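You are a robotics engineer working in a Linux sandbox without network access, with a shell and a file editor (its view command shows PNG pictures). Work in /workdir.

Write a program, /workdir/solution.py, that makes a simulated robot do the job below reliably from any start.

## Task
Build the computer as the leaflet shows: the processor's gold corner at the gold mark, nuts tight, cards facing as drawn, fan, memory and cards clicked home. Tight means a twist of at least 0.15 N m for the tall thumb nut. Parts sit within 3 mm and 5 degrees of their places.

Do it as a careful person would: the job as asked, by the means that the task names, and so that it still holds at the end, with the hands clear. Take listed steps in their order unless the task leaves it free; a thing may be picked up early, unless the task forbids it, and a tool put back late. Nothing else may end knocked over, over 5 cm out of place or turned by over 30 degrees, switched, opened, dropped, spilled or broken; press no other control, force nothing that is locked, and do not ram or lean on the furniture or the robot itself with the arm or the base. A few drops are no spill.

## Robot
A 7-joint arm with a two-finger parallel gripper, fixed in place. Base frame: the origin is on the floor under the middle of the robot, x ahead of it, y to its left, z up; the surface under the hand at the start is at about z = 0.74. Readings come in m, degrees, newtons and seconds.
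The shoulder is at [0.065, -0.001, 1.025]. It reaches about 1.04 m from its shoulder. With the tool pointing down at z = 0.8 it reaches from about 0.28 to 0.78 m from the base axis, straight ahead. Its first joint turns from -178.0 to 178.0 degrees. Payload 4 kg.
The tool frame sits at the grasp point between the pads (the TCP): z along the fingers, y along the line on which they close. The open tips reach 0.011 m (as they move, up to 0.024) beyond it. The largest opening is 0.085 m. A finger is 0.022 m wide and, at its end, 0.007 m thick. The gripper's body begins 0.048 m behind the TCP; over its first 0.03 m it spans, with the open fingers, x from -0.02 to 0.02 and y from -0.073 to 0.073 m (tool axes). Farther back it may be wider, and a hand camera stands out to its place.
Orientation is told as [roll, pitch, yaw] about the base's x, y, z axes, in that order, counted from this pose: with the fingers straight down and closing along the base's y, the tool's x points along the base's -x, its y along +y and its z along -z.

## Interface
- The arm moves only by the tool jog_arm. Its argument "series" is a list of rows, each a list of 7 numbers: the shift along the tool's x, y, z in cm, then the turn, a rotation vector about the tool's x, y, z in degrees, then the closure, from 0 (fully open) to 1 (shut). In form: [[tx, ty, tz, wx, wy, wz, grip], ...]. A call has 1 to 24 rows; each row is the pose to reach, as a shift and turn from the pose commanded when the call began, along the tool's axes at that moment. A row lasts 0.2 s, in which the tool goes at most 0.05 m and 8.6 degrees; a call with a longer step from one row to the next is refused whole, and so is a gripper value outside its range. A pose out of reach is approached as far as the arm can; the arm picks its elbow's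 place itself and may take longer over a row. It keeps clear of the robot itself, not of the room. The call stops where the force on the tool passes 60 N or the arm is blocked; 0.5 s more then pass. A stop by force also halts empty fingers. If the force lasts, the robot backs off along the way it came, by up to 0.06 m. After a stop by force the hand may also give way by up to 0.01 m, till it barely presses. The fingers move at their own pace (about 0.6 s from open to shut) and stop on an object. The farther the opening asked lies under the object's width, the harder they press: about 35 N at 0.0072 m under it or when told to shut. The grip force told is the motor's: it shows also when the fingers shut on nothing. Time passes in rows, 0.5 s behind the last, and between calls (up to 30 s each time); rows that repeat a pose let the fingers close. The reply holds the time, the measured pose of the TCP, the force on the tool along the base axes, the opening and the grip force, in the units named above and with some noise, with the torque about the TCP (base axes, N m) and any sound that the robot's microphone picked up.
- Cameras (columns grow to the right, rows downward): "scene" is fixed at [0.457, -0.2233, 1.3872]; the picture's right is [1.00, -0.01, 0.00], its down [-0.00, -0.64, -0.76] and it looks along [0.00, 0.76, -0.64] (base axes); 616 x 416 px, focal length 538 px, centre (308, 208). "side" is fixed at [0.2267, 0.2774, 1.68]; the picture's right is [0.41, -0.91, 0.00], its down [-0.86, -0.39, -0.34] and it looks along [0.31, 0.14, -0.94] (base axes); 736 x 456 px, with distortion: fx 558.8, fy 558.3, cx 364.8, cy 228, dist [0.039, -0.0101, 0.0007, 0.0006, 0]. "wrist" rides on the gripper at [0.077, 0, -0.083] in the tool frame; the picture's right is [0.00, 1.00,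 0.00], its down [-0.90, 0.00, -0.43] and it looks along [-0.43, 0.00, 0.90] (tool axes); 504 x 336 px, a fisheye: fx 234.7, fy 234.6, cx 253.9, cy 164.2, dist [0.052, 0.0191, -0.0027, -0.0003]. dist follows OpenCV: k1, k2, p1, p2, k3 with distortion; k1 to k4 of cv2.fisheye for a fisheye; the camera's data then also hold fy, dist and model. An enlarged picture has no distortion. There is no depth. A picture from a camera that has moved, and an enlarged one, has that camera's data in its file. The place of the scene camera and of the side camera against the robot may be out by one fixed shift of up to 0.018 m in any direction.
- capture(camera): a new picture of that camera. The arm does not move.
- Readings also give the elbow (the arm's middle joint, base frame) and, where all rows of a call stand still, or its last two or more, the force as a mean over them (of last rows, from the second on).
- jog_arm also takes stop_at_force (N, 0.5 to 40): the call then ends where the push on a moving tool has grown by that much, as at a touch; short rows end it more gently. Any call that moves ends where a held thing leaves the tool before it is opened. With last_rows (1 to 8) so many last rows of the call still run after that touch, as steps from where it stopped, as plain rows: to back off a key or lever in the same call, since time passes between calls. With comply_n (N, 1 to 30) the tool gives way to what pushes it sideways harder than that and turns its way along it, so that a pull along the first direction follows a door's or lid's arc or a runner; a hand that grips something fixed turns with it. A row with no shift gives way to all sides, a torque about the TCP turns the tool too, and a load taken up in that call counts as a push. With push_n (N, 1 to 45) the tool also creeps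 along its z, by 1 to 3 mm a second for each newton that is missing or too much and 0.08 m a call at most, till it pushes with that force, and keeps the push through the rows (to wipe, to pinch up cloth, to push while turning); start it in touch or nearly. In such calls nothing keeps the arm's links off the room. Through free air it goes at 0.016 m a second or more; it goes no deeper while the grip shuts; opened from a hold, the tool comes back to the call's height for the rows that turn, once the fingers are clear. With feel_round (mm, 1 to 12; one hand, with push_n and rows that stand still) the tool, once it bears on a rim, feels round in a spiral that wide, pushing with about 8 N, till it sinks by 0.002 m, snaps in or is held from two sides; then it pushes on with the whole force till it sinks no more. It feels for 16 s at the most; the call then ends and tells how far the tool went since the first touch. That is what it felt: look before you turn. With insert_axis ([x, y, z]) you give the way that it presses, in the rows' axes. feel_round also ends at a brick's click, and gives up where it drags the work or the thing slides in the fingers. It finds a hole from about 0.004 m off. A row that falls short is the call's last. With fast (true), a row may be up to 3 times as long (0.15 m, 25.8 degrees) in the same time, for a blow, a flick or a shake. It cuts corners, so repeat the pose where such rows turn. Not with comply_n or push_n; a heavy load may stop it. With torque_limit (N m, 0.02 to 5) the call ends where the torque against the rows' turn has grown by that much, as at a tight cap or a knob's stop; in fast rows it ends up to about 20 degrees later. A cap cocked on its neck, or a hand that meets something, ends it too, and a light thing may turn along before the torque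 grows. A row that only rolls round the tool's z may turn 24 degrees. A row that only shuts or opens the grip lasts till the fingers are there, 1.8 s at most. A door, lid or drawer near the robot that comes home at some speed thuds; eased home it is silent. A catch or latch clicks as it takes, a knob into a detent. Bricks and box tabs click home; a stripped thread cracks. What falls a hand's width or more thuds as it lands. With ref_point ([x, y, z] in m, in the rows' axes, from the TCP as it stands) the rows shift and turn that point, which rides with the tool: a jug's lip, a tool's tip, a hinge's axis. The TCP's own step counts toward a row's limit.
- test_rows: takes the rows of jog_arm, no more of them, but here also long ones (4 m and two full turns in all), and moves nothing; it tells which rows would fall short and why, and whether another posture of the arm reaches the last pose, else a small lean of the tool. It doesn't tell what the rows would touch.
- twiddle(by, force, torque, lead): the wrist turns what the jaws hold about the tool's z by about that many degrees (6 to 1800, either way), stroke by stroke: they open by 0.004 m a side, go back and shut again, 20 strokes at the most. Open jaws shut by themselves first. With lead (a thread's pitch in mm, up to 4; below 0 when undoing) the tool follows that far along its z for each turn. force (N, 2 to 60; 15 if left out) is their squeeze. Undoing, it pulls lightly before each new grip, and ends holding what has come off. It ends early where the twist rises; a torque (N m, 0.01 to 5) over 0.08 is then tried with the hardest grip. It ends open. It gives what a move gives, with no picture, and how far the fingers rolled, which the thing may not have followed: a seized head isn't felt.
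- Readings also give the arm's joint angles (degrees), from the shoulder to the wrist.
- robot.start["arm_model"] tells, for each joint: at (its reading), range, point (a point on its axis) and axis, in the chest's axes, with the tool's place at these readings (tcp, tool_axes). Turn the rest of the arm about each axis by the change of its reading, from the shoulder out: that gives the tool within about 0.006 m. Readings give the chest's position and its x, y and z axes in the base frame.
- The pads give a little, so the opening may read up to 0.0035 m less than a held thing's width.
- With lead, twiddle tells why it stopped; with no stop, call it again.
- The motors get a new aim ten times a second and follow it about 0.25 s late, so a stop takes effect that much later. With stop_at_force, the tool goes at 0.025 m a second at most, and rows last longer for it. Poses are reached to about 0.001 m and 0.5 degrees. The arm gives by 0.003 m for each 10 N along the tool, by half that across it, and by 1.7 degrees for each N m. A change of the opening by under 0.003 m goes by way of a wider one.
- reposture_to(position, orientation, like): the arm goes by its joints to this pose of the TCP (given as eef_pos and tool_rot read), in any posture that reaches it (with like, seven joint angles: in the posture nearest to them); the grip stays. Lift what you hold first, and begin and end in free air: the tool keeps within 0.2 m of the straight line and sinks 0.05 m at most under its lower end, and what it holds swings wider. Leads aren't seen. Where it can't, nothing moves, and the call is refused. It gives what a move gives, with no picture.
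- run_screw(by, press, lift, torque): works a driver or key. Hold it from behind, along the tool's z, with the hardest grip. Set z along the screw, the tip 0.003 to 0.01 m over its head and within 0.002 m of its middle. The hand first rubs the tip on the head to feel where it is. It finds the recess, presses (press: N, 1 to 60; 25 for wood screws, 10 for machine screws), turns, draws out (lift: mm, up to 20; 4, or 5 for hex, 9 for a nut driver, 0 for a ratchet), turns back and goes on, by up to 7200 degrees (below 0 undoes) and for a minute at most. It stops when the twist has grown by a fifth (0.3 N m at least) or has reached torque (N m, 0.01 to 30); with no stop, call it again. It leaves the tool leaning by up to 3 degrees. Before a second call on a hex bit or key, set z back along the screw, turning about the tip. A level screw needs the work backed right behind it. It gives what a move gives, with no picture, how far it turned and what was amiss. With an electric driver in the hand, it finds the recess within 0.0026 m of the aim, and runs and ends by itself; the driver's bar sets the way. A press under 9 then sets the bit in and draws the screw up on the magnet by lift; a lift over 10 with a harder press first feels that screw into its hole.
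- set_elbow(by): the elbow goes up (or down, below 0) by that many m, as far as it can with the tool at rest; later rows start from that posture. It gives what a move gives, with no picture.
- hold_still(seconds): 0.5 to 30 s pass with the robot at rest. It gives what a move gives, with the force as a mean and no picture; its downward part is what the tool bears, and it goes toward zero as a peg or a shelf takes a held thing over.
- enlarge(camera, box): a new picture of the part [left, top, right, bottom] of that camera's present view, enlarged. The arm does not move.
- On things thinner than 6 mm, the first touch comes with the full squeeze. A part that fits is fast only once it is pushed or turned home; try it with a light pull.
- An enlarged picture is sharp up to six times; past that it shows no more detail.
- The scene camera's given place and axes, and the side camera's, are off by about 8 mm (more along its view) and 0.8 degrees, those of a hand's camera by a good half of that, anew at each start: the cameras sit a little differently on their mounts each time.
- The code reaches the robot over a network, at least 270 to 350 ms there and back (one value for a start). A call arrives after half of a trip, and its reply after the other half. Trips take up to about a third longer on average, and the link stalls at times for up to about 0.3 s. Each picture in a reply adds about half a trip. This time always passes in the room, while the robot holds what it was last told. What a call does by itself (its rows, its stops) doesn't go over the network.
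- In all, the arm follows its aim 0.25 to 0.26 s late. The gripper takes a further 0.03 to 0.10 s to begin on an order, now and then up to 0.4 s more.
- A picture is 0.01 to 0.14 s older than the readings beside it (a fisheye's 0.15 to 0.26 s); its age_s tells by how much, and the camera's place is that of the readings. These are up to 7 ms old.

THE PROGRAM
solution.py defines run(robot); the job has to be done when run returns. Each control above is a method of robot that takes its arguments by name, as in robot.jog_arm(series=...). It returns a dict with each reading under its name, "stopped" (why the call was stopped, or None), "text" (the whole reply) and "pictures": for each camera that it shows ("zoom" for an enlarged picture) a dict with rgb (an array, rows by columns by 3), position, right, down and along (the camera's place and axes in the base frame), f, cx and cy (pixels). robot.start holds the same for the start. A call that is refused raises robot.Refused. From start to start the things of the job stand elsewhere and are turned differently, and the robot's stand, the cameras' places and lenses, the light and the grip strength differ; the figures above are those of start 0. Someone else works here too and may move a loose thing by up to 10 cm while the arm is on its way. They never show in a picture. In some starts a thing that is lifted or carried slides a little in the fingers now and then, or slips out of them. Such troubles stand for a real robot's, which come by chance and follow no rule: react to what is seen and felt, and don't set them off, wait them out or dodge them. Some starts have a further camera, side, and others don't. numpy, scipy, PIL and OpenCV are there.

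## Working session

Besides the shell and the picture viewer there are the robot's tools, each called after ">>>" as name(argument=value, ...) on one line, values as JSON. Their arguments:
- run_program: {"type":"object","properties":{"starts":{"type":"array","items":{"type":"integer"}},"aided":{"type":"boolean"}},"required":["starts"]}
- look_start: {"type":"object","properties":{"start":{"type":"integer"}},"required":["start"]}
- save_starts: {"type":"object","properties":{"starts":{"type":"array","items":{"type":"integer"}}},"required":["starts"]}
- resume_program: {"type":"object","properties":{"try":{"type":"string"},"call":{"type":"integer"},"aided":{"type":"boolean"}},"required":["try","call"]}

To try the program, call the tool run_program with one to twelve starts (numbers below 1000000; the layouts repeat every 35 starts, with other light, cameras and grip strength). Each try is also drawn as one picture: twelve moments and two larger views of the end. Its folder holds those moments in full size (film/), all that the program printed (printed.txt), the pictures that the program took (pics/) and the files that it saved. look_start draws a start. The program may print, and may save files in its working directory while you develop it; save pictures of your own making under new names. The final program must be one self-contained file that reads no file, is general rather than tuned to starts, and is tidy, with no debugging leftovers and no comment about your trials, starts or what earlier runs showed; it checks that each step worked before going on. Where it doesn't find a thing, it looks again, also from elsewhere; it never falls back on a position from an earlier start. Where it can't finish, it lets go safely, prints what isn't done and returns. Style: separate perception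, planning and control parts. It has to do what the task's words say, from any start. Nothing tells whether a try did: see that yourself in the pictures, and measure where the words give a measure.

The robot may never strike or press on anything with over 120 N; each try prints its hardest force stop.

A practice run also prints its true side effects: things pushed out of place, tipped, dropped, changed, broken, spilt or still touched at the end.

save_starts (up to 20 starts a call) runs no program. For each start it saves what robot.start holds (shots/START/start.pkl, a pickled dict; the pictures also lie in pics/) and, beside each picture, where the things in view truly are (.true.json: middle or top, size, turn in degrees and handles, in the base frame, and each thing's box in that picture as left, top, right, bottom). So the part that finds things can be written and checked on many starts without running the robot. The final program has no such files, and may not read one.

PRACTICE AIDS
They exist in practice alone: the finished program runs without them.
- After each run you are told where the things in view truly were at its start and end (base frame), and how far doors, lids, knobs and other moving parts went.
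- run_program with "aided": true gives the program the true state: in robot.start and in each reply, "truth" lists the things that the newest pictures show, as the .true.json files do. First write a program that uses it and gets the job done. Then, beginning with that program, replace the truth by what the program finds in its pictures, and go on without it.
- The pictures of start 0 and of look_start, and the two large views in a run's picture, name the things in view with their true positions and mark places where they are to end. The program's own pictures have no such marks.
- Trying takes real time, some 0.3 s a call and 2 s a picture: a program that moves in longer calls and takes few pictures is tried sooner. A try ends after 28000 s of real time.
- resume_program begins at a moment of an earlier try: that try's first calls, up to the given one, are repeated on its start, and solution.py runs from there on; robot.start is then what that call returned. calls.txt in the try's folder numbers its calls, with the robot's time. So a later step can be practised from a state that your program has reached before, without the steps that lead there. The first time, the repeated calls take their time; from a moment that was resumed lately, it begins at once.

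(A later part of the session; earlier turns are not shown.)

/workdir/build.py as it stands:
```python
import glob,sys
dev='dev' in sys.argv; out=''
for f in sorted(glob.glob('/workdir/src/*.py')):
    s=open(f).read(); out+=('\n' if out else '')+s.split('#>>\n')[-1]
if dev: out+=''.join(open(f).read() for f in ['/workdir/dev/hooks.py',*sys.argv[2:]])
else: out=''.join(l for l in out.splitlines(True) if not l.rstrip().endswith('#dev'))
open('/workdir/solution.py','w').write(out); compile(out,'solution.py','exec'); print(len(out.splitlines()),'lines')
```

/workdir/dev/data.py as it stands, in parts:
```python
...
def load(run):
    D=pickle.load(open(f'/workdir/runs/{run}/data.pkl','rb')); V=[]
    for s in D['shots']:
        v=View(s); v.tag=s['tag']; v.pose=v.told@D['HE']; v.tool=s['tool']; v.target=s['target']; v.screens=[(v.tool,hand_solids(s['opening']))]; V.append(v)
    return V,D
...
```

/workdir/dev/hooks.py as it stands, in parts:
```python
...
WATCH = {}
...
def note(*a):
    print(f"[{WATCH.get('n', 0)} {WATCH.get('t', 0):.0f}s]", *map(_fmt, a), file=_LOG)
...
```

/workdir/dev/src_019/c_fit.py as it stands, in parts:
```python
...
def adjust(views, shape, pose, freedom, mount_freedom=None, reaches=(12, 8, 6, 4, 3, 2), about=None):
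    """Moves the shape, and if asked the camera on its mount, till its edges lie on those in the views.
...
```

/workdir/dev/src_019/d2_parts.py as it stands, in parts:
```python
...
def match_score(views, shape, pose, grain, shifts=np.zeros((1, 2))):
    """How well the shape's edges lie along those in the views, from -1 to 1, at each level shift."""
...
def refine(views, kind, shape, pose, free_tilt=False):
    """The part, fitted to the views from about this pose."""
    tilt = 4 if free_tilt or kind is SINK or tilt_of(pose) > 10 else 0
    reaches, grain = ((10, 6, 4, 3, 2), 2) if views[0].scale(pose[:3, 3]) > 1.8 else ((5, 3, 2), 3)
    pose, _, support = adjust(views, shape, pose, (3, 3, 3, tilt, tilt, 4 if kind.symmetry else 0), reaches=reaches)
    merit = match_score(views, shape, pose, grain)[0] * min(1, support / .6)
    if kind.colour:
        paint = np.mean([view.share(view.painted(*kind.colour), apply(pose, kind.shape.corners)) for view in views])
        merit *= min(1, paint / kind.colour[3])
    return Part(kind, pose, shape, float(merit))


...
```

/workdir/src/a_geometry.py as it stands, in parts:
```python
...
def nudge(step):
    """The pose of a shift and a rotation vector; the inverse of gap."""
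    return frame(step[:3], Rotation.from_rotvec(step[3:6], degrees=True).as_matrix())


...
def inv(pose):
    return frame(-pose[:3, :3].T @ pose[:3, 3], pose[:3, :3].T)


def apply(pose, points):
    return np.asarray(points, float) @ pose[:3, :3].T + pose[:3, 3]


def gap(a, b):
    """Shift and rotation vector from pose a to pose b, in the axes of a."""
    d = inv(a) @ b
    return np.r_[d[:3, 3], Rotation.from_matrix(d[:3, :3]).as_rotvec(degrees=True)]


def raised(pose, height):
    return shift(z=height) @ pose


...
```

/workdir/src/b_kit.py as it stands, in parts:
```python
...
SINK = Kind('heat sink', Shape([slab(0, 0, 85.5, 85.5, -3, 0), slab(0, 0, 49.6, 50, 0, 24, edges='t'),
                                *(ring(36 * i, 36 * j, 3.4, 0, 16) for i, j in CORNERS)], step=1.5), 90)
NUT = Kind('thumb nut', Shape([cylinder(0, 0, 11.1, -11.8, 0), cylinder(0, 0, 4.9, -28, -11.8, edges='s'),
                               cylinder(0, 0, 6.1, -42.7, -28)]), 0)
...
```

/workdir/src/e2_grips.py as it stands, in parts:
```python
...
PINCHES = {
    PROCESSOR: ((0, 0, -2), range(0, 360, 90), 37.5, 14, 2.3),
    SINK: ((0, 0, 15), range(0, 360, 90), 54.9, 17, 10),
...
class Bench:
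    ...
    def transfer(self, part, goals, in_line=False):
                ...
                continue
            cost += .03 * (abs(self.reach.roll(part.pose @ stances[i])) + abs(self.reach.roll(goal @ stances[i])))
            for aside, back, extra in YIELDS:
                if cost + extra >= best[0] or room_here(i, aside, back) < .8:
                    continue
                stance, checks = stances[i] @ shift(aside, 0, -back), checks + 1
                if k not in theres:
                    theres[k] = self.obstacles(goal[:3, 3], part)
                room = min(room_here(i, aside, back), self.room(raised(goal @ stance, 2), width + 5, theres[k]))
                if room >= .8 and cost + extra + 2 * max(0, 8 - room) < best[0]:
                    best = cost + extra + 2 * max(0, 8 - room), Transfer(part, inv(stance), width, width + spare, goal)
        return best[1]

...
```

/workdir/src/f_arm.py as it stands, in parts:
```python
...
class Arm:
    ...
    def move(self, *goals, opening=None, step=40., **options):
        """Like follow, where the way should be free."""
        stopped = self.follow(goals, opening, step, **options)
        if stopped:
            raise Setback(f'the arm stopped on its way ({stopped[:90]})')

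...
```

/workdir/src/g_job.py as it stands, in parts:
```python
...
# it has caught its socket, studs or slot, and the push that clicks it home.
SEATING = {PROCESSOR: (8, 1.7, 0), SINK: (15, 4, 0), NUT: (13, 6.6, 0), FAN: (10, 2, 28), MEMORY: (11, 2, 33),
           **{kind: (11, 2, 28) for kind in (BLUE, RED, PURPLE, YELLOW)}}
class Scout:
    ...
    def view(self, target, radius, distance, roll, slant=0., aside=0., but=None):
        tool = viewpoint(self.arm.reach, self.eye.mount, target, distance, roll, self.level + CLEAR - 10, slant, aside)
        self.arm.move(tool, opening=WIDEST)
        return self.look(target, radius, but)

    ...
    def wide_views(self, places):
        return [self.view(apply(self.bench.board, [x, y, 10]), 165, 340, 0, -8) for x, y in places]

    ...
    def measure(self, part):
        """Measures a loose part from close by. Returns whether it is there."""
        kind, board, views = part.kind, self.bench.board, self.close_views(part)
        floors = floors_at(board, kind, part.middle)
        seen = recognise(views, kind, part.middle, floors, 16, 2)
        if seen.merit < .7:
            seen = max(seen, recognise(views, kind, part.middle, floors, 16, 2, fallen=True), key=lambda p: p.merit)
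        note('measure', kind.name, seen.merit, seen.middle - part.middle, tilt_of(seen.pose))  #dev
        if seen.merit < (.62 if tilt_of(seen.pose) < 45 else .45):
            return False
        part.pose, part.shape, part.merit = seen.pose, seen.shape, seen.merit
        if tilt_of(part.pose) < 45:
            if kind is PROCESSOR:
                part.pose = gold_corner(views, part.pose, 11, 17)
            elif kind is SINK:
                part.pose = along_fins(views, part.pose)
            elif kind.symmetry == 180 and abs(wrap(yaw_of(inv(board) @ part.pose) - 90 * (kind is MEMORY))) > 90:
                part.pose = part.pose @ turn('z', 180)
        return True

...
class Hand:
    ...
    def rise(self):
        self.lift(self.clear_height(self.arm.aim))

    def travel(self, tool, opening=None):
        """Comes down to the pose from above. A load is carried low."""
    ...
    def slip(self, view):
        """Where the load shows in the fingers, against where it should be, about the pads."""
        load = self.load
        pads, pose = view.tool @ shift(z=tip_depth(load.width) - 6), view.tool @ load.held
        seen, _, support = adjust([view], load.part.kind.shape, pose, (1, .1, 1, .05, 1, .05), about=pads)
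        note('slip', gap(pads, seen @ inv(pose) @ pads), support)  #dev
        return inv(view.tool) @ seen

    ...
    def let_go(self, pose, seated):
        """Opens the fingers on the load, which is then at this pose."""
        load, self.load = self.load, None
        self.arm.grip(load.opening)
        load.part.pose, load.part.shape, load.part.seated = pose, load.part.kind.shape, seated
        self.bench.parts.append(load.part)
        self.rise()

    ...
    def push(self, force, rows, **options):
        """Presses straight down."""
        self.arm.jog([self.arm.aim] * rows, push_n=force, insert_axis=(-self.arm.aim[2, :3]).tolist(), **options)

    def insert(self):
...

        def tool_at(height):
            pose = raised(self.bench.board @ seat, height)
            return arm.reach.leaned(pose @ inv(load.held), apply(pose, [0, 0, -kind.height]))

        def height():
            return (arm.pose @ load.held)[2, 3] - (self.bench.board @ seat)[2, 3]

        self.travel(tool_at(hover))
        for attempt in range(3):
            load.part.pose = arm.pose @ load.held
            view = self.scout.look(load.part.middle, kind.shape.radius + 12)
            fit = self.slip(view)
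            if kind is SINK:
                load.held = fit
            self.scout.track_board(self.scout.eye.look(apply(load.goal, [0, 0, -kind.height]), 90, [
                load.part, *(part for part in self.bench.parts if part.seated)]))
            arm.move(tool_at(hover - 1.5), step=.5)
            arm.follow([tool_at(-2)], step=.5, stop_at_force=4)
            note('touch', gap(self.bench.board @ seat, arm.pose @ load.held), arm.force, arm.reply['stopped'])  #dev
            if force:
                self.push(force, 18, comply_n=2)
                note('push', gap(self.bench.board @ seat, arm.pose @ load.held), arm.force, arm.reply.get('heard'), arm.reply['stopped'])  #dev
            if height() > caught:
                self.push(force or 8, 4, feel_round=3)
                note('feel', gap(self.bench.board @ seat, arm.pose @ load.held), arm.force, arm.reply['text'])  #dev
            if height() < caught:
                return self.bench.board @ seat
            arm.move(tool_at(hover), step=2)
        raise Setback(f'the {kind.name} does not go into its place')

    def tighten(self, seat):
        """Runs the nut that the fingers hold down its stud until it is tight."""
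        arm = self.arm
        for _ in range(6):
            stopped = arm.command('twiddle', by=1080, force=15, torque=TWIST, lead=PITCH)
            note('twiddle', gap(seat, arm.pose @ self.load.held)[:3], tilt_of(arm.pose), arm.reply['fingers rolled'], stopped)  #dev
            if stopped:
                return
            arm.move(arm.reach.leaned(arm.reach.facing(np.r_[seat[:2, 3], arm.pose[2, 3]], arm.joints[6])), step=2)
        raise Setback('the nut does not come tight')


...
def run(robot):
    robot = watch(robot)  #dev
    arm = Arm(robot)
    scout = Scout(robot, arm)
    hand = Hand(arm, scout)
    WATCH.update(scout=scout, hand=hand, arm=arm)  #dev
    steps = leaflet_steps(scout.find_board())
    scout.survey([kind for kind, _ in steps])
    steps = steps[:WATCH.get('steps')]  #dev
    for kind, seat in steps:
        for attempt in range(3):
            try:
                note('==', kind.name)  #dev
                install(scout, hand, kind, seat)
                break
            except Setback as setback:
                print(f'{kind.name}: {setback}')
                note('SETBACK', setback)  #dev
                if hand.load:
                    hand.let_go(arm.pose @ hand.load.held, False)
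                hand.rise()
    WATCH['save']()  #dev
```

```bash
cd /workdir && python - <<'E'
import re
def sub(f,a,b,n=1):
    s=open(f).read(); assert a in s,(f,a); open(f,'w').write(s.replace(a,b,n))
sub('src/d2_parts.py',"adjust(views, shape, pose, (3, 3, 3, tilt,","adjust(views, shape, pose, (3, 3, 3 * (tilt > 0), tilt,")
sub('src/e2_grips.py',"PROCESSOR: ((0, 0, -2), range(0, 360, 90), 37.5, 14, 2.3)","PROCESSOR: ((0, 0, -2.5), range(0, 360, 90), 37.5, 14, 2.5)")
sub('src/e2_grips.py',"raised(goal @ stance, 2)","raised(goal @ stance, 2.5)")
sub('src/g_job.py',"PROCESSOR: (8, 1.7, 0), SINK: (15, 4, 0), NUT: (13, 6.6, 0)","PROCESSOR: (8, 3, 0), SINK: (15, 4, 0), NUT: (13, 6.4, 0)")
sub('src/g_job.py','''        seen, _, support = adjust([view], load.part.kind.shape, pose, (1, .1, 1, .05, 1, .05), about=pads)
''','''        shape = load.part.kind.shape
        fits = [adjust([view], shape, pads @ nudge([0, 0, out, 0, swing, 0]) @ inv(pads) @ pose, (1, .1, 1, .05, 1, .05), about=pads)
                for out, swing in ((0, 0), (5, 0), (10, 0), (3, 10), (3, -10))]
        seen, _, support = max(fits, key=lambda fit: match_score([view], shape, fit[0], 1)[0])
''')
sub('src/g_job.py','''        self.travel(tool_at(hover))
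''','''        self.travel(tool_at(hover + 12))
''')
sub('src/g_job.py','''            if kind is SINK:
                load.held = fit
''','''            slid = gap(self.first_fit, fit)
            if kind is SINK or np.linalg.norm(slid[:3]) > 2.5 or np.linalg.norm(slid[3:]) > 3:
                note('SLID', slid)  #dev
                load.held = self.first_fit = fit
            arm.move(tool_at(hover), step=3, stop_at_force=6)
''')
sub('src/g_job.py','''                self.push(force, 18, comply_n=2)
''','''                for f in (8, 12, 17):  #dev
                    self.push(f, 8, comply_n=2)  #dev
                    if arm.reply.get('heard'): note('click at', kind.name, f, arm.force); break  #dev
                self.push(force, 18, comply_n=2)
''')
sub('src/g_job.py',"load.part.kind.shape, seated","load.part.kind.body or load.part.kind.shape, seated")
sub('src/g_job.py','''            if stopped:
                return
''','''            if stopped and 'torque asked for' in stopped:
                return
            if stopped:
                break
''')
sub('src/g_job.py','''                if hand.load:
                    hand.let_go(arm.pose @ hand.load.held, False)
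''','''                if hand.load and 'left the tool' in str(setback):
                    where = apply(arm.pose @ hand.load.held, kind.shape.middle) * [1, 1, 0] + [0, 0, scout.level + 20]
                    note('DROP', kind.name, apply(inv(scout.bench.board), apply(arm.pose @ hand.load.held, kind.shape.middle)), arm.opening)
                    hand.load = None
                    hand.rise()
                    for stand in ((260, -70, 10), (230, -20, -25), (230, 30, 10), (230, 80, -25)):
                        scout.view(where, 110, *stand)
                    note('DROPVIEWS')
                    break
                if hand.load:
                    hand.let_go(arm.pose @ hand.load.held, False)
''')
sub('src/g_job.py','''    WATCH['save']()  #dev''','''    scout.wide_views([(0, 0)])  #dev
    WATCH['save']()  #dev''')
E
python build.py dev
```

```text
1378 lines
```

>>> run_program(starts=[105,110,112,108,116,129,134,132,111,113,114,118], aided=true)

```text
start 105: the program ran to its end; ended at 1696 s after 495 calls; force stops 1, the hardest at 60 N; side effects: none; picture: runs/023_start105/film.png
truly, at the start (base frame, m): main board middle [0.517, 0.429, 0.769], turned -45.0 degrees; processor middle [0.358, 0.377, 0.764], turned -41.0 degrees; heat sink middle [0.378, 0.702, 0.765], turned -157.0 degrees; tall thumb nut middle [0.376, 0.566, 0.772], turned 18.0 degrees; tall thumb nut middle [0.362, 0.522, 0.772], turned -45.0 degrees; tall thumb nut middle [0.446, 0.644, 0.772], turned 76.0 degrees; tall thumb nut middle [0.43, 0.576, 0.772], turned 142.0 degrees; orange fan middle [0.419, 0.311, 0.758], turned -40.0 degrees; memory module middle [0.666, 0.371, 0.767], turned -45.0 degrees; memory module middle [0.692, 0.345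, 0.767], turned -45.0 degrees; memory module middle [0.718, 0.319, 0.767], turned -45.0 degrees; memory module middle [0.744, 0.293, 0.767], turned -45.0 degrees; red graphics card middle [0.635, 0.269, 0.78], turned -45.0 degrees; blue flash drive middle [0.566, 0.167, 0.773], turned -45.0 degrees; yellow sound card middle [0.586, 0.234, 0.774], turned -45.0 degrees; purple radio card middle [0.504, 0.226, 0.77], turned -45.0 degrees
truly, at the end (base frame, m): main board middle [0.518, 0.429, 0.769], turned -45.0 degrees; processor middle [0.542, 0.452, 0.774], turned -45.0 degrees; heat sink middle [0.542, 0.452, 0.793], turned 135.0 degrees; tall thumb nut middle [0.541, 0.4, 0.802], turned -29.0 degrees; tall thumb nut middle [0.592, 0.451, 0.802], turned -90.0 degrees; tall thumb nut middle [0.542, 0.502, 0.802], turned 27.0 degrees; tall thumb nut middle [0.49, 0.452, 0.802], turned 97.0 degrees; orange fan middle [0.542, 0.452, 0.812], turned -45.0 degrees; memory module middle [0.495, 0.499, 0.786], turned -45.0 degrees; memory module middle [0.478, 0.516, 0.785], turned -46.0 degrees; memory module middle [0.498, 0.48, 0.784], turned 131.0 degrees; memory module middle [0.744, 0.293, 0.767], turned -45.0 degrees; red graphics card middle [0.463, 0.421, 0.799], turned -46.0 degrees; blue flash drive middle [0.538, 0.355, 0.792], turned -46.0 degrees; yellow sound card middle [0.43, 0.411, 0.793], turned -46.0 degrees; purple radio card middle [0.511, 0.329, 0.789], turned -45.0 degrees
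memory module: the arm stopped on its way (stopped in row 2: the force on the tool passed its limit at 60 N (the readings are from af)
memory module: the arm stopped on its way (stopped in row 10: the force on the tool changed by as much as was asked; the commanded po)
memory module: there is no way to take the memory module
memory module: there is no way to take the memory module
memory module: there is no way to take the memory module
memory module: there is no way to take the memory module
memory module: there is no way to take the memory module
memory module: there is no way to take the memory module
memory module: there is no way to take the memory module
time 1695.0 calls 495 cpu 49

start 110: the program ran to its end; ended at 1458 s after 572 calls; force stops 0; side effects: none; picture: runs/023_start110/film.png
truly, at the start (base frame, m): main board middle [0.413, 0.477, 0.769], turned -45.0 degrees; processor middle [0.254, 0.424, 0.764], turned -41.0 degrees; heat sink middle [0.153, 0.667, 0.762], turned -153.0 degrees; tall thumb nut middle [0.275, 0.639, 0.772], turned -109.0 degrees; tall thumb nut middle [0.302, 0.557, 0.772], turned -121.0 degrees; tall thumb nut middle [0.287, 0.704, 0.772], turned -156.0 degrees; tall thumb nut middle [0.371, 0.663, 0.772], turned 137.0 degrees; orange fan middle [0.316, 0.359, 0.758], turned -40.0 degrees; memory module middle [0.562, 0.421, 0.767], turned -45.0 degrees; memory module middle [0.588, 0.395, 0.767], turned -45.0 degrees; memory module middle [0.614, 0.369, 0.767], turned -45.0 degrees; memory module middle [0.641, 0.342, 0.767], turned -45.0 degrees; red graphics card middle [0.532, 0.319, 0.78], turned -45.0 degrees; blue flash drive middle [0.463, 0.216, 0.773], turned -45.0 degrees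; yellow sound card middle [0.484, 0.283, 0.774], turned -45.0 degrees; purple radio card middle [0.402, 0.275, 0.77], turned -45.0 degrees
truly, at the end (base frame, m): main board middle [0.4, 0.488, 0.769], turned -50.0 degrees; processor middle [0.425, 0.509, 0.774], turned -50.0 degrees; heat sink middle [0.424, 0.508, 0.793], turned 130.0 degrees; tall thumb nut middle [0.546, 0.567, 0.749], turned -86.0 degrees; tall thumb nut middle [0.373, 0.513, 0.802], turned 132.0 degrees; tall thumb nut middle [0.287, 0.705, 0.772], turned -156.0 degrees; tall thumb nut middle [0.166, 0.513, 0.772], turned 167.0 degrees; orange fan middle [0.436, 0.501, 0.816], turned -45.0 degrees; memory module middle [0.367, 0.542, 0.778], turned -50.0 degrees; memory module middle [0.588, 0.395, 0.767], turned -45.0 degrees; memory module middle [0.614, 0.369, 0.767], turned -45.0 degrees; memory module middle [0.641, 0.343, 0.767], turned -45.0 degrees; red graphics card middle [0.312, 0.422, 0.767], turned -50.0 degrees; blue flash drive middle [0.436, 0.405, 0.777], turned -46.0 degrees; yellow sound card middle [0.324, 0.453, 0.783], turned -33.0 degrees; purple radio card middle [0.408, 0.368, 0.772], turned -80.0 degrees
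thumb nut: the thumb nut has moved
thumb nut: the nut does not come tight
thumb nut: the arm stopped on its way (stopped in row 7: the held thing left the tool; the commanded pose is now the measured one)
thumb nut: the nut does not come tight
thumb nut: there is no way to take the thumb nut
thumb nut: there is no way to take the thumb nut
thumb nut: there is no way to take the thumb nut
thumb nut: there is no way to take the thumb nut
thumb nut: there is no way to take the thumb nut
thumb nut: there is no way to take the thumb nut
thumb nut: there is no way to take the thumb nut
thumb nut: there is no way to take the thumb nut
memory module: the arm stopped on its way (stopped in row 6: the force on the tool changed by as much as was asked; the commanded pos)
memory module: there is no way to take the memory module
memory module: there is no way to take the memory module
memory module: there is no way to take the memory module
memory module: there is no way to take the memory module
memory module: there is no way to take the memory module
memory module: there is no way to take the memory module
memory module: there is no way to take the memory module
memory module: there is no way to take the memory module
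memory module: there is no way to take the memory module
memory module: there is no way to take the memory module
memory module: there is no way to take the memory module
time 1457.6 calls 572 cpu 117

start 112: the program ran to its end; ended at 1602 s after 532 calls; force stops 0; side effects: none; picture: runs/023_start112/film.png
truly, at the start (base frame, m): main board middle [0.441, 0.503, 0.769], turned -44.0 degrees; processor middle [0.283, 0.447, 0.764], turned -40.0 degrees; heat sink middle [0.203, 0.545, 0.766], turned -47.0 degrees; tall thumb nut middle [0.214, 0.666, 0.772], turned 121.0 degrees; tall thumb nut middle [0.252, 0.623, 0.772], turned 33.0 degrees; tall thumb nut middle [0.293, 0.724, 0.772], turned -84.0 degrees; tall thumb nut middle [0.376, 0.691, 0.772], turned 64.0 degrees; orange fan middle [0.345, 0.383, 0.758], turned -39.0 degrees; memory module middle [0.59, 0.45, 0.767], turned -44.0 degrees; memory module middle [0.617, 0.424, 0.767], turned -44.0 degrees; memory module middle [0.644, 0.398, 0.767], turned -44.0 degrees; memory module middle [0.67, 0.373, 0.767], turned -44.0 degrees; red graphics card middle [0.562, 0.347, 0.78], turned -44.0 degrees; blue flash drive middle [0.495, 0.243, 0.773], turned -44.0 degrees; yellow sound card middle [0.514, 0.31, 0.774], turned -44.0 degrees; purple radio card middle [0.432, 0.3, 0.77], turned -44.0 degrees
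truly, at the end (base frame, m): main board middle [0.441, 0.504, 0.769], turned -44.0 degrees; processor middle [0.463, 0.528, 0.774], turned -44.0 degrees; heat sink middle [0.463, 0.529, 0.793], turned -44.0 degrees; tall thumb nut middle [0.463, 0.578, 0.802], turned 45.0 degrees; tall thumb nut middle [0.514, 0.528, 0.802], turned -11.0 degrees; tall thumb nut middle [0.251, 0.482, 0.772], turned -86.0 degrees; tall thumb nut middle [0.413, 0.526, 0.802], turned 15.0 degrees; orange fan middle [0.463, 0.529, 0.812], turned -44.0 degrees; memory module middle [0.416, 0.573, 0.786], turned -44.0 degrees; memory module middle [0.399, 0.59, 0.785], turned -44.0 degrees; memory module middle [0.511, 0.482, 0.785], turned -44.0 degrees; memory module middle [0.529, 0.465, 0.785], turned -44.0 degrees; red graphics card middle [0.386, 0.496, 0.798], turned -44.0 degrees; blue flash drive middle [0.463, 0.431, 0.792], turned -44.0 degrees; yellow sound card middle [0.353, 0.485, 0.793], turned -44.0 degrees; purple radio card middle [0.437, 0.405, 0.789], turned -44.0 degrees
thumb nut: the arm stopped on its way (stopped in row 5: the held thing left the tool; the commanded pose is now the measured one)
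time 1601.8 calls 532 cpu 36

start 108: the program ran to its end; ended at 1858 s after 538 calls; force stops 0; side effects: none; picture: runs/023_start108/film.png
truly, at the start (base frame, m): main board middle [0.419, 0.395, 0.769], turned -46.0 degrees; processor middle [0.26, 0.344, 0.764], turned -42.0 degrees; heat sink middle [0.183, 0.443, 0.766], turned -49.0 degrees; tall thumb nut middle [0.097, 0.608, 0.749], turned 35.0 degrees; tall thumb nut middle [0.253, 0.515, 0.772], turned -61.0 degrees; tall thumb nut middle [0.238, 0.598, 0.772], turned -125.0 degrees; tall thumb nut middle [0.299, 0.583, 0.772], turned -35.0 degrees; orange fan middle [0.32, 0.277, 0.758], turned -41.0 degrees; memory module middle [0.567, 0.337, 0.767], turned -46.0 degrees; memory module middle [0.593, 0.311, 0.767], turned -46.0 degrees; memory module middle [0.619, 0.284, 0.767], turned -46.0 degrees; memory module middle [0.645, 0.258, 0.767], turned -46.0 degrees; red graphics card middle [0.536, 0.235, 0.78], turned -46.0 degrees; blue flash drive middle [0.466, 0.133, 0.773], turned -46.0 degrees; yellow sound card middle [0.487, 0.2, 0.774], turned -46.0 degrees; purple radio card middle [0.405, 0.192, 0.77], turned -46.0 degrees
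truly, at the end (base frame, m): main board middle [0.42, 0.395, 0.769], turned -46.0 degrees; processor middle [0.443, 0.418, 0.774], turned -46.0 degrees; heat sink middle [0.442, 0.418, 0.793], turned -45.0 degrees; tall thumb nut middle [0.443, 0.469, 0.802], turned 31.0 degrees; tall thumb nut middle [0.392, 0.418, 0.802], turned -110.0 degrees; tall thumb nut middle [0.442, 0.367, 0.802], turned -170.0 degrees; tall thumb nut middle [0.494, 0.417, 0.802], turned -80.0 degrees; orange fan middle [0.442, 0.418, 0.812], turned -45.0 degrees; memory module middle [0.397, 0.465, 0.786], turned -45.0 degrees; memory module middle [0.38, 0.482, 0.785], turned -46.0 degrees; memory module middle [0.489, 0.371, 0.786], turned -46.0 degrees; memory module middle [0.506, 0.354, 0.785], turned -46.0 degrees; red graphics card middle [0.364, 0.388, 0.798], turned -46.0 degrees; blue flash drive middle [0.433, 0.321, 0.794], turned -47.0 degrees; yellow sound card middle [0.331, 0.379, 0.793], turned -46.0 degrees; purple radio card middle [0.413, 0.296, 0.789], turned -45.0 degrees
time 1856.9 calls 538 cpu 98

start 116: the program ran to its end; ended at 1763 s after 561 calls; force stops 1, the hardest at 60 N; side effects: none; picture: runs/023_start116/film.png
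truly, at the start (base frame, m): main board middle [0.52, 0.301, 0.769], turned -45.0 degrees; processor middle [0.361, 0.248, 0.764], turned -41.0 degrees; heat sink middle [0.283, 0.347, 0.766], turned -48.0 degrees; tall thumb nut middle [0.267, 0.523, 0.761], turned 16.0 degrees; tall thumb nut middle [0.396, 0.41, 0.772], turned 78.0 degrees; tall thumb nut middle [0.36, 0.474, 0.772], turned -45.0 degrees; tall thumb nut middle [0.431, 0.497, 0.772], turned 105.0 degrees; orange fan middle [0.422, 0.182, 0.758], turned -40.0 degrees; memory module middle [0.668, 0.244, 0.767], turned -45.0 degrees; memory module middle [0.694, 0.218, 0.767], turned -45.0 degrees; memory module middle [0.72, 0.192, 0.767], turned -45.0 degrees; memory module middle [0.747, 0.166, 0.767], turned -45.0 degrees; red graphics card middle [0.638, 0.142, 0.78], turned -45.0 degrees; blue flash drive middle [0.569, 0.039, 0.773], turned -45.0 degrees; yellow sound card middle [0.59, 0.106, 0.774], turned -45.0 degrees; purple radio card middle [0.508, 0.098, 0.77], turned -45.0 degrees
truly, at the end (base frame, m): main board middle [0.52, 0.301, 0.769], turned -45.0 degrees; processor middle [0.543, 0.324, 0.774], turned -45.0 degrees; heat sink middle [0.542, 0.324, 0.793], turned -45.0 degrees; tall thumb nut middle [0.543, 0.375, 0.802], turned -20.0 degrees; tall thumb nut middle [0.492, 0.324, 0.802], turned 31.0 degrees; tall thumb nut middle [0.543, 0.273, 0.802], turned -121.0 degrees; tall thumb nut middle [0.594, 0.324, 0.802], turned 45.0 degrees; orange fan middle [0.542, 0.324, 0.812], turned -45.0 degrees; memory module middle [0.497, 0.371, 0.786], turned -45.0 degrees; memory module middle [0.48, 0.388, 0.785], turned -45.0 degrees; memory module middle [0.59, 0.278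, 0.786], turned -45.0 degrees; memory module middle [0.61, 0.263, 0.788], turned -45.0 degrees; red graphics card middle [0.465, 0.294, 0.798], turned -45.0 degrees; blue flash drive middle [0.54, 0.228, 0.792], turned -45.0 degrees; yellow sound card middle [0.432, 0.284, 0.793], turned -45.0 degrees; purple radio card middle [0.514, 0.201, 0.789], turned -45.0 degrees
memory module: the arm stopped on its way (stopped in row 3: the force on the tool passed its limit at 60 N (the readings are from af)
memory module: the memory module is nowhere to be seen
memory module: the memory module is nowhere to be seen
time 1762.4 calls 561 cpu 43

start 129: the program ran to its end; ended at 2057 s after 775 calls; force stops 0; side effects: none; picture: runs/023_start129/film.png
truly, at the start (base frame, m): main board middle [0.524, 0.354, 0.769], turned -45.0 degrees; processor middle [0.365, 0.3, 0.764], turned -41.0 degrees; heat sink middle [0.287, 0.399, 0.766], turned -48.0 degrees; tall thumb nut middle [0.237, 0.542, 0.761], turned 147.0 degrees; tall thumb nut middle [0.383, 0.427, 0.772], turned 78.0 degrees; tall thumb nut middle [0.331, 0.545, 0.772], turned 74.0 degrees; tall thumb nut middle [0.452, 0.558, 0.772], turned -162.0 degrees; orange fan middle [0.427, 0.235, 0.758], turned -40.0 degrees; memory module middle [0.673, 0.298, 0.767], turned -45.0 degrees; memory module middle [0.699, 0.272, 0.767], turned -45.0 degrees; memory module middle [0.725, 0.245, 0.767], turned -45.0 degrees; memory module middle [0.752, 0.219, 0.767], turned -45.0 degrees; red graphics card middle [0.643, 0.195, 0.78], turned -45.0 degrees; blue flash drive middle [0.575, 0.092, 0.773], turned -45.0 degrees; yellow sound card middle [0.595, 0.159, 0.774], turned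 -45.0 degrees; purple radio card middle [0.513, 0.151, 0.77], turned -45.0 degrees
truly, at the end (base frame, m): main board middle [0.528, 0.353, 0.769], turned -46.0 degrees; processor middle [0.551, 0.375, 0.774], turned -46.0 degrees; heat sink middle [0.551, 0.377, 0.793], turned -46.0 degrees; tall thumb nut middle [0.55, 0.325, 0.802], turned 170.0 degrees; tall thumb nut middle [0.5, 0.376, 0.802], turned 38.0 degrees; tall thumb nut middle [0.666, 0.479, 0.762], turned -170.0 degrees; tall thumb nut middle [0.602, 0.375, 0.807], turned 153.0 degrees; orange fan middle [0.551, 0.377, 0.812], turned -45.0 degrees; memory module middle [0.474, 0.462, 0.76], turned 134.0 degrees; memory module middle [0.456, 0.479, 0.757], turned -46.0 degrees; memory module middle [0.596, 0.33, 0.788], turned -46.0 degrees; memory module middle [0.61, 0.325, 0.782], turned -46.0 degrees; red graphics card middle [0.472, 0.347, 0.798], turned -46.0 degrees; blue flash drive middle [0.559, 0.294, 0.785], turned -46.0 degrees; yellow sound card middle [0.439, 0.337, 0.793], turned -45.0 degrees; purple radio card middle [0.502, 0.129, 0.757], turned -25.0 degrees
thumb nut: the arm stopped on its way (stopped in row 3: the force on the tool changed by as much as was asked; the commanded pos)
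thumb nut: the thumb nut is nowhere to be seen
thumb nut: the arm stopped on its way (stopped in row 3: the force on the tool changed by as much as was asked; the commanded pos)
thumb nut: the thumb nut is nowhere to be seen
thumb nut: the thumb nut is nowhere to be seen
thumb nut: the thumb nut is nowhere to be seen
thumb nut: the thumb nut is nowhere to be seen
purple radio card: the arm stopped on its way (stopped in row 1: the held thing left the tool; the commanded pose is now the measured one)
time 2055.8 calls 775 cpu 218

start 134: the program ran to its end; ended at 1789 s after 545 calls; force stops 1, the hardest at 60 N; side effects: none; picture: runs/023_start134/film.png
truly, at the start (base frame, m): main board middle [0.449, 0.301, 0.769], turned -45.0 degrees; processor middle [0.29, 0.248, 0.764], turned -41.0 degrees; heat sink middle [0.212, 0.347, 0.766], turned -48.0 degrees; tall thumb nut middle [0.185, 0.513, 0.761], turned 127.0 degrees; tall thumb nut middle [0.312, 0.427, 0.772], turned 49.0 degrees; tall thumb nut middle [0.33, 0.564, 0.772], turned -31.0 degrees; tall thumb nut middle [0.383, 0.485, 0.772], turned 172.0 degrees; orange fan middle [0.351, 0.182, 0.758], turned -40.0 degrees; memory module middle [0.597, 0.244, 0.767], turned -45.0 degrees; memory module middle [0.624, 0.218, 0.767], turned -45.0 degrees; memory module middle [0.65, 0.192, 0.767], turned -45.0 degrees; memory module middle [0.676, 0.166, 0.767], turned -45.0 degrees; red graphics card middle [0.567, 0.142, 0.78], turned -45.0 degrees; blue flash drive middle [0.498, 0.039, 0.773], turned -45.0 degrees; yellow sound card middle [0.519, 0.106, 0.774], turned -45.0 degrees; purple radio card middle [0.437, 0.098, 0.77], turned -45.0 degrees
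truly, at the end (base frame, m): main board middle [0.449, 0.301, 0.769], turned -45.0 degrees; processor middle [0.472, 0.324, 0.774], turned -44.0 degrees; heat sink middle [0.472, 0.324, 0.793], turned -45.0 degrees; tall thumb nut middle [0.472, 0.375, 0.802], turned 130.0 degrees; tall thumb nut middle [0.421, 0.324, 0.802], turned 6.0 degrees; tall thumb nut middle [0.472, 0.273, 0.802], turned -74.0 degrees; tall thumb nut middle [0.523, 0.324, 0.802], turned -159.0 degrees; orange fan middle [0.352, 0.182, 0.758], turned -40.0 degrees; memory module middle [0.435, 0.367, 0.781], turned -45.0 degrees; memory module middle [0.408, 0.388, 0.785], turned -45.0 degrees; memory module middle [0.369, 0.427, 0.754], turned -73.0 degrees; memory module middle [0.676, 0.166, 0.767], turned -45.0 degrees; red graphics card middle [0.394, 0.293, 0.799], turned -45.0 degrees; blue flash drive middle [0.469, 0.227, 0.792], turned -45.0 degrees; yellow sound card middle [0.361, 0.284, 0.793], turned -45.0 degrees; purple radio card middle [0.443, 0.201, 0.789], turned -45.0 degrees
thumb nut: the thumb nut has moved
fan: there is no way to take the fan
fan: there is no way to take the fan
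fan: there is no way to take the fan
memory module: the arm stopped on its way (stopped in row 3: the force on the tool passed its limit at 60 N (the readings are from af)
memory module: the arm stopped on its way (stopped in row 10: the force on the tool changed by as much as was asked; the commanded po)
memory module: there is no way to take the memory module
memory module: there is no way to take the memory module
memory module: there is no way to take the memory module
memory module: there is no way to take the memory module
memory module: there is no way to take the memory module
memory module: there is no way to take the memory module
memory module: there is no way to take the memory module
time 1788.7 calls 545 cpu 57

start 132: the program crashed; ended at 26 s after 16 calls; force stops 0; side effects: none; picture: runs/023_start132/film.png
truly, at the start (base frame, m): main board middle [0.484, 0.477, 0.769], turned -45.0 degrees; processor middle [0.325, 0.424, 0.764], turned -41.0 degrees; heat sink middle [0.247, 0.523, 0.766], turned -48.0 degrees; tall thumb nut middle [0.294, 0.678, 0.772], turned -45.0 degrees; tall thumb nut middle [0.329, 0.569, 0.772], turned -45.0 degrees; tall thumb nut middle [0.356, 0.699, 0.772], turned 36.0 degrees; tall thumb nut middle [0.408, 0.625, 0.772], turned 29.0 degrees; orange fan middle [0.387, 0.359, 0.758], turned -40.0 degrees; memory module middle [0.633, 0.421, 0.767], turned -45.0 degrees; memory module middle [0.659, 0.395, 0.767], turned -45.0 degrees; memory module middle [0.685, 0.369, 0.767], turned -45.0 degrees; memory module middle [0.711, 0.343, 0.767], turned -45.0 degrees; red graphics card middle [0.603, 0.319, 0.78], turned -45.0 degrees; blue flash drive middle [0.534, 0.216, 0.773],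 turned -45.0 degrees; yellow sound card middle [0.554, 0.283, 0.774], turned -45.0 degrees; purple radio card middle [0.472, 0.275, 0.77], turned -45.0 degrees
truly, at the end (base frame, m): main board middle [0.484, 0.477, 0.769], turned -45.0 degrees; processor middle [0.325, 0.424, 0.764], turned -41.0 degrees; heat sink middle [0.247, 0.523, 0.766], turned -48.0 degrees; tall thumb nut middle [0.294, 0.678, 0.772], turned -45.0 degrees; tall thumb nut middle [0.329, 0.569, 0.772], turned -45.0 degrees; tall thumb nut middle [0.356, 0.699, 0.772], turned 36.0 degrees; tall thumb nut middle [0.408, 0.625, 0.772], turned 29.0 degrees; orange fan middle [0.387, 0.359, 0.758], turned -40.0 degrees; memory module middle [0.633, 0.421, 0.767], turned -45.0 degrees; memory module middle [0.659, 0.395, 0.767], turned -45.0 degrees; memory module middle [0.685, 0.369, 0.767], turned -45.0 degrees; memory module middle [0.711, 0.343, 0.767], turned -45.0 degrees; red graphics card middle [0.603, 0.319, 0.78], turned -45.0 degrees; blue flash drive middle [0.534, 0.216, 0.773], turned -45.0 degrees; yellow sound card middle [0.554, 0.283, 0.774], turned -45.0 degrees; purple radio card middle [0.472, 0.275, 0.77], turned -45.0 degrees
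Traceback (most recent call last):
  File "solution.py", line 1315, in run
    steps = leaflet_steps(scout.find_board())
                          ~~~~~~~~~~~~~~~~^^
  File "solution.py", line 1038, in find_board
    bench.board, self.eye.correction = calibrate(views, bench.board)
                                       ~~~~~~~~~^^^^^^^^^^^^^^^^^^^^
  File "solution.py", line 503, in calibrate
    raise Setback('the views of the board disagree')
<run_path>.Setback: the views of the board disagree

start 111: the program ran to its end; ended at 1744 s after 504 calls; force stops 1, the hardest at 60 N; side effects: none; picture: runs/023_start111/film.png
truly, at the start (base frame, m): main board middle [0.52, 0.371, 0.769], turned -45.0 degrees; processor middle [0.36, 0.318, 0.764], turned -41.0 degrees; heat sink middle [0.283, 0.417, 0.766], turned -48.0 degrees; tall thumb nut middle [0.312, 0.552, 0.772], turned -91.0 degrees; tall thumb nut middle [0.364, 0.463, 0.772], turned -45.0 degrees; tall thumb nut middle [0.378, 0.598, 0.772], turned 40.0 degrees; tall thumb nut middle [0.435, 0.569, 0.772], turned 126.0 degrees; orange fan middle [0.422, 0.253, 0.758], turned -40.0 degrees; memory module middle [0.668, 0.315, 0.767], turned -45.0 degrees; memory module middle [0.694, 0.289, 0.767], turned -45.0 degrees; memory module middle [0.72, 0.263, 0.767], turned -45.0 degrees; memory module middle [0.747, 0.236, 0.767], turned -45.0 degrees; red graphics card middle [0.638, 0.213, 0.78], turned -45.0 degrees; blue flash drive middle [0.569, 0.11, 0.773], turned -45.0 degrees; yellow sound card middle [0.59, 0.177, 0.774], turned -45.0 degrees; purple radio card middle [0.508, 0.168, 0.77], turned -45.0 degrees
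truly, at the end (base frame, m): main board middle [0.52, 0.372, 0.769], turned -45.0 degrees; processor middle [0.542, 0.394, 0.774], turned -45.0 degrees; heat sink middle [0.542, 0.395, 0.793], turned -45.0 degrees; tall thumb nut middle [0.543, 0.445, 0.802], turned -133.0 degrees; tall thumb nut middle [0.492, 0.394, 0.802], turned -84.0 degrees; tall thumb nut middle [0.542, 0.343, 0.802], turned -8.0 degrees; tall thumb nut middle [0.594, 0.394, 0.802], turned 77.0 degrees; orange fan middle [0.542, 0.395, 0.812], turned -45.0 degrees; memory module middle [0.496, 0.441, 0.785], turned -45.0 degrees; memory module middle [0.479, 0.458, 0.785], turned -45.0 degrees; memory module middle [0.589, 0.348, 0.785], turned -45.0 degrees; memory module middle [0.627, 0.31, 0.758], turned 135.0 degrees; red graphics card middle [0.464, 0.365, 0.798], turned -45.0 degrees; blue flash drive middle [0.54, 0.298, 0.792], turned -45.0 degrees; yellow sound card middle [0.432, 0.353, 0.793], turned -46.0 degrees; purple radio card middle [0.513, 0.272, 0.789], turned -45.0 degrees
fan: the fan has moved
memory module: the arm stopped on its way (stopped in row 3: the force on the tool passed its limit at 60 N (the readings are from af)
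memory module: the arm stopped on its way (stopped in row 5: the force on the tool changed by as much as was asked; the commanded pos)
memory module: there is no way to take the memory module
memory module: there is no way to take the memory module
memory module: there is no way to take the memory module
memory module: there is no way to take the memory module
time 1743.5 calls 504 cpu 44

start 113: the program ran to its end; ended at 1735 s after 561 calls; force stops 0; side effects: none; picture: runs/023_start113/film.png
truly, at the start (base frame, m): main board middle [0.52, 0.371, 0.769], turned -45.0 degrees; processor middle [0.36, 0.318, 0.764], turned -41.0 degrees; heat sink middle [0.283, 0.417, 0.766], turned -48.0 degrees; tall thumb nut middle [0.322, 0.506, 0.772], turned -45.0 degrees; tall thumb nut middle [0.404, 0.533, 0.772], turned 174.0 degrees; tall thumb nut middle [0.414, 0.618, 0.772], turned -4.0 degrees; tall thumb nut middle [0.459, 0.579, 0.772], turned -39.0 degrees; orange fan middle [0.422, 0.253, 0.758], turned -40.0 degrees; memory module middle [0.668, 0.315, 0.767], turned -45.0 degrees; memory module middle [0.694, 0.289, 0.767], turned -45.0 degrees; memory module middle [0.72, 0.263, 0.767], turned -45.0 degrees; memory module middle [0.747, 0.236, 0.767], turned -45.0 degrees; red graphics card middle [0.638, 0.213, 0.78], turned -45.0 degrees; blue flash drive middle [0.569, 0.11, 0.773], turned -45.0 degrees; yellow sound card middle [0.59, 0.177, 0.774], turned -45.0 degrees; purple radio card middle [0.508, 0.168, 0.77], turned -45.0 degrees
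truly, at the end (base frame, m): main board middle [0.52, 0.371, 0.769], turned -45.0 degrees; processor middle [0.543, 0.395, 0.774], turned -45.0 degrees; heat sink middle [0.543, 0.394, 0.793], turned -45.0 degrees; tall thumb nut middle [0.543, 0.343, 0.802], turned -85.0 degrees; tall thumb nut middle [0.492, 0.394, 0.802], turned 131.0 degrees; tall thumb nut middle [0.364, 0.452, 0.772], turned -43.0 degrees; tall thumb nut middle [0.594, 0.394, 0.802], turned 160.0 degrees; orange fan middle [0.543, 0.394, 0.812], turned -45.0 degrees; memory module middle [0.496, 0.441, 0.786], turned -45.0 degrees; memory module middle [0.479, 0.458, 0.785], turned -45.0 degrees; memory module middle [0.59, 0.348, 0.786], turned -45.0 degrees; memory module middle [0.607, 0.331, 0.785], turned -45.0 degrees; red graphics card middle [0.464, 0.363, 0.799], turned -45.0 degrees; blue flash drive middle [0.54, 0.297, 0.792], turned -45.0 degrees; yellow sound card middle [0.54, 0.173, 0.757], turned -50.0 degrees; purple radio card middle [0.508, 0.169, 0.77], turned -45.0 degrees
thumb nut: the arm stopped on its way (stopped in row 8: the held thing left the tool; the commanded pose is now the measured one)
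fan: there is no way to take the fan
yellow sound card: the arm stopped on its way (stopped in row 1: the held thing left the tool; the commanded pose is now the measured one)
purple radio card: the purple radio card is nowhere to be seen
purple radio card: the purple radio card is nowhere to be seen
purple radio card: the purple radio card is nowhere to be seen
time 1734.7 calls 561 cpu 51

start 114: the program ran to its end; ended at 1624 s after 479 calls; force stops 0; side effects: none; picture: runs/023_start114/film.png
truly, at the start (base frame, m): main board middle [0.484, 0.336, 0.769], turned -45.0 degrees; processor middle [0.325, 0.283, 0.764], turned -41.0 degrees; heat sink middle [0.206, 0.497, 0.762], turned -138.0 degrees; tall thumb nut middle [0.286, 0.47, 0.772], turned -45.0 degrees; tall thumb nut middle [0.329, 0.428, 0.772], turned -45.0 degrees; tall thumb nut middle [0.322, 0.562, 0.772], turned 1.0 degrees; tall thumb nut middle [0.368, 0.467, 0.772], turned -45.0 degrees; orange fan middle [0.387, 0.217, 0.758], turned -40.0 degrees; memory module middle [0.633, 0.28, 0.767], turned -45.0 degrees; memory module middle [0.659, 0.253, 0.767], turned -45.0 degrees; memory module middle [0.685, 0.227, 0.767], turned -45.0 degrees; memory module middle [0.711, 0.201, 0.767], turned -45.0 degrees; red graphics card middle [0.603, 0.177, 0.78], turned -45.0 degrees; blue flash drive middle [0.534, 0.074, 0.773], turned -45.0 degrees; yellow sound card middle [0.554, 0.142, 0.774], turned -45.0 degrees; purple radio card middle [0.472, 0.133, 0.77], turned -45.0 degrees
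truly, at the end (base frame, m): main board middle [0.484, 0.337, 0.769], turned -45.0 degrees; processor middle [0.507, 0.36, 0.774], turned -45.0 degrees; heat sink middle [0.506, 0.36, 0.793], turned 135.0 degrees; tall thumb nut middle [0.507, 0.309, 0.802], turned -88.0 degrees; tall thumb nut middle [0.558, 0.36, 0.802], turned -83.0 degrees; tall thumb nut middle [0.507, 0.411, 0.802], turned -42.0 degrees; tall thumb nut middle [0.456, 0.36, 0.802], turned -92.0 degrees; orange fan middle [0.506, 0.36, 0.812], turned -45.0 degrees; memory module middle [0.46, 0.407, 0.786], turned -44.0 degrees; memory module middle [0.443, 0.424, 0.785], turned -45.0 degrees; memory module middle [0.554, 0.314, 0.786], turned -45.0 degrees; memory module middle [0.571, 0.297, 0.785], turned -45.0 degrees; red graphics card middle [0.429, 0.33, 0.798], turned -45.0 degrees; blue flash drive middle [0.505, 0.264, 0.792], turned -45.0 degrees; yellow sound card middle [0.396, 0.319, 0.793], turned -45.0 degrees; purple radio card middle [0.479, 0.237, 0.789], turned -44.0 degrees
time 1622.9 calls 479 cpu 33

start 118: the program ran to its end; ended at 1629 s after 463 calls; force stops 1, the hardest at 60 N; side effects: none; picture: runs/023_start118/film.png
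truly, at the start (base frame, m): main board middle [0.434, 0.421, 0.769], turned -44.0 degrees; processor middle [0.275, 0.366, 0.764], turned -40.0 degrees; heat sink middle [0.196, 0.464, 0.766], turned -47.0 degrees; tall thumb nut middle [0.217, 0.59, 0.772], turned 139.0 degrees; tall thumb nut middle [0.301, 0.509, 0.772], turned -167.0 degrees; tall thumb nut middle [0.285, 0.621, 0.772], turned -160.0 degrees; tall thumb nut middle [0.331, 0.59, 0.772], turned 63.0 degrees; orange fan middle [0.337, 0.301, 0.758], turned -39.0 degrees; memory module middle [0.583, 0.366, 0.767], turned -44.0 degrees; memory module middle [0.609, 0.34, 0.767], turned -44.0 degrees; memory module middle [0.636, 0.314, 0.767], turned -44.0 degrees; memory module middle [0.662, 0.288, 0.767], turned -44.0 degrees; red graphics card middle [0.554, 0.263, 0.78], turned -44.0 degrees; blue flash drive middle [0.486, 0.16, 0.773], turned -44.0 degrees; yellow sound card middle [0.506, 0.227, 0.774], turned -44.0 degrees; purple radio card middle [0.424, 0.218, 0.77], turned -44.0 degrees
truly, at the end (base frame, m): main board middle [0.433, 0.422, 0.769], turned -44.0 degrees; processor middle [0.456, 0.445, 0.774], turned -44.0 degrees; heat sink middle [0.456, 0.445, 0.793], turned -45.0 degrees; tall thumb nut middle [0.455, 0.496, 0.802], turned 64.0 degrees; tall thumb nut middle [0.405, 0.444, 0.802], turned 150.0 degrees; tall thumb nut middle [0.456, 0.394, 0.802], turned 157.0 degrees; tall thumb nut middle [0.507, 0.445, 0.802], turned 23.0 degrees; orange fan middle [0.456, 0.445, 0.812], turned -44.0 degrees; memory module middle [0.409, 0.491, 0.785], turned -45.0 degrees; memory module middle [0.372, 0.525, 0.76], turned 136.0 degrees; memory module middle [0.636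, 0.314, 0.767], turned -44.0 degrees; memory module middle [0.662, 0.288, 0.767], turned -44.0 degrees; red graphics card middle [0.378, 0.413, 0.799], turned -45.0 degrees; blue flash drive middle [0.454, 0.348, 0.792], turned -45.0 degrees; yellow sound card middle [0.345, 0.402, 0.793], turned -45.0 degrees; purple radio card middle [0.428, 0.322, 0.789], turned -45.0 degrees
memory module: the arm stopped on its way (stopped in row 3: the force on the tool passed its limit at 60 N (the readings are from af)
memory module: the arm stopped on its way (stopped in row 10: the force on the tool changed by as much as was asked; the commanded po)
memory module: there is no way to take the memory module
memory module: there is no way to take the memory module
memory module: there is no way to take the memory module
memory module: there is no way to take the memory module
memory module: there is no way to take the memory module
memory module: there is no way to take the memory module
memory module: there is no way to take the memory module
memory module: there is no way to take the memory module
memory module: there is no way to take the memory module
memory module: there is no way to take the memory module
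time 1628.4 calls 463 cpu 51
```

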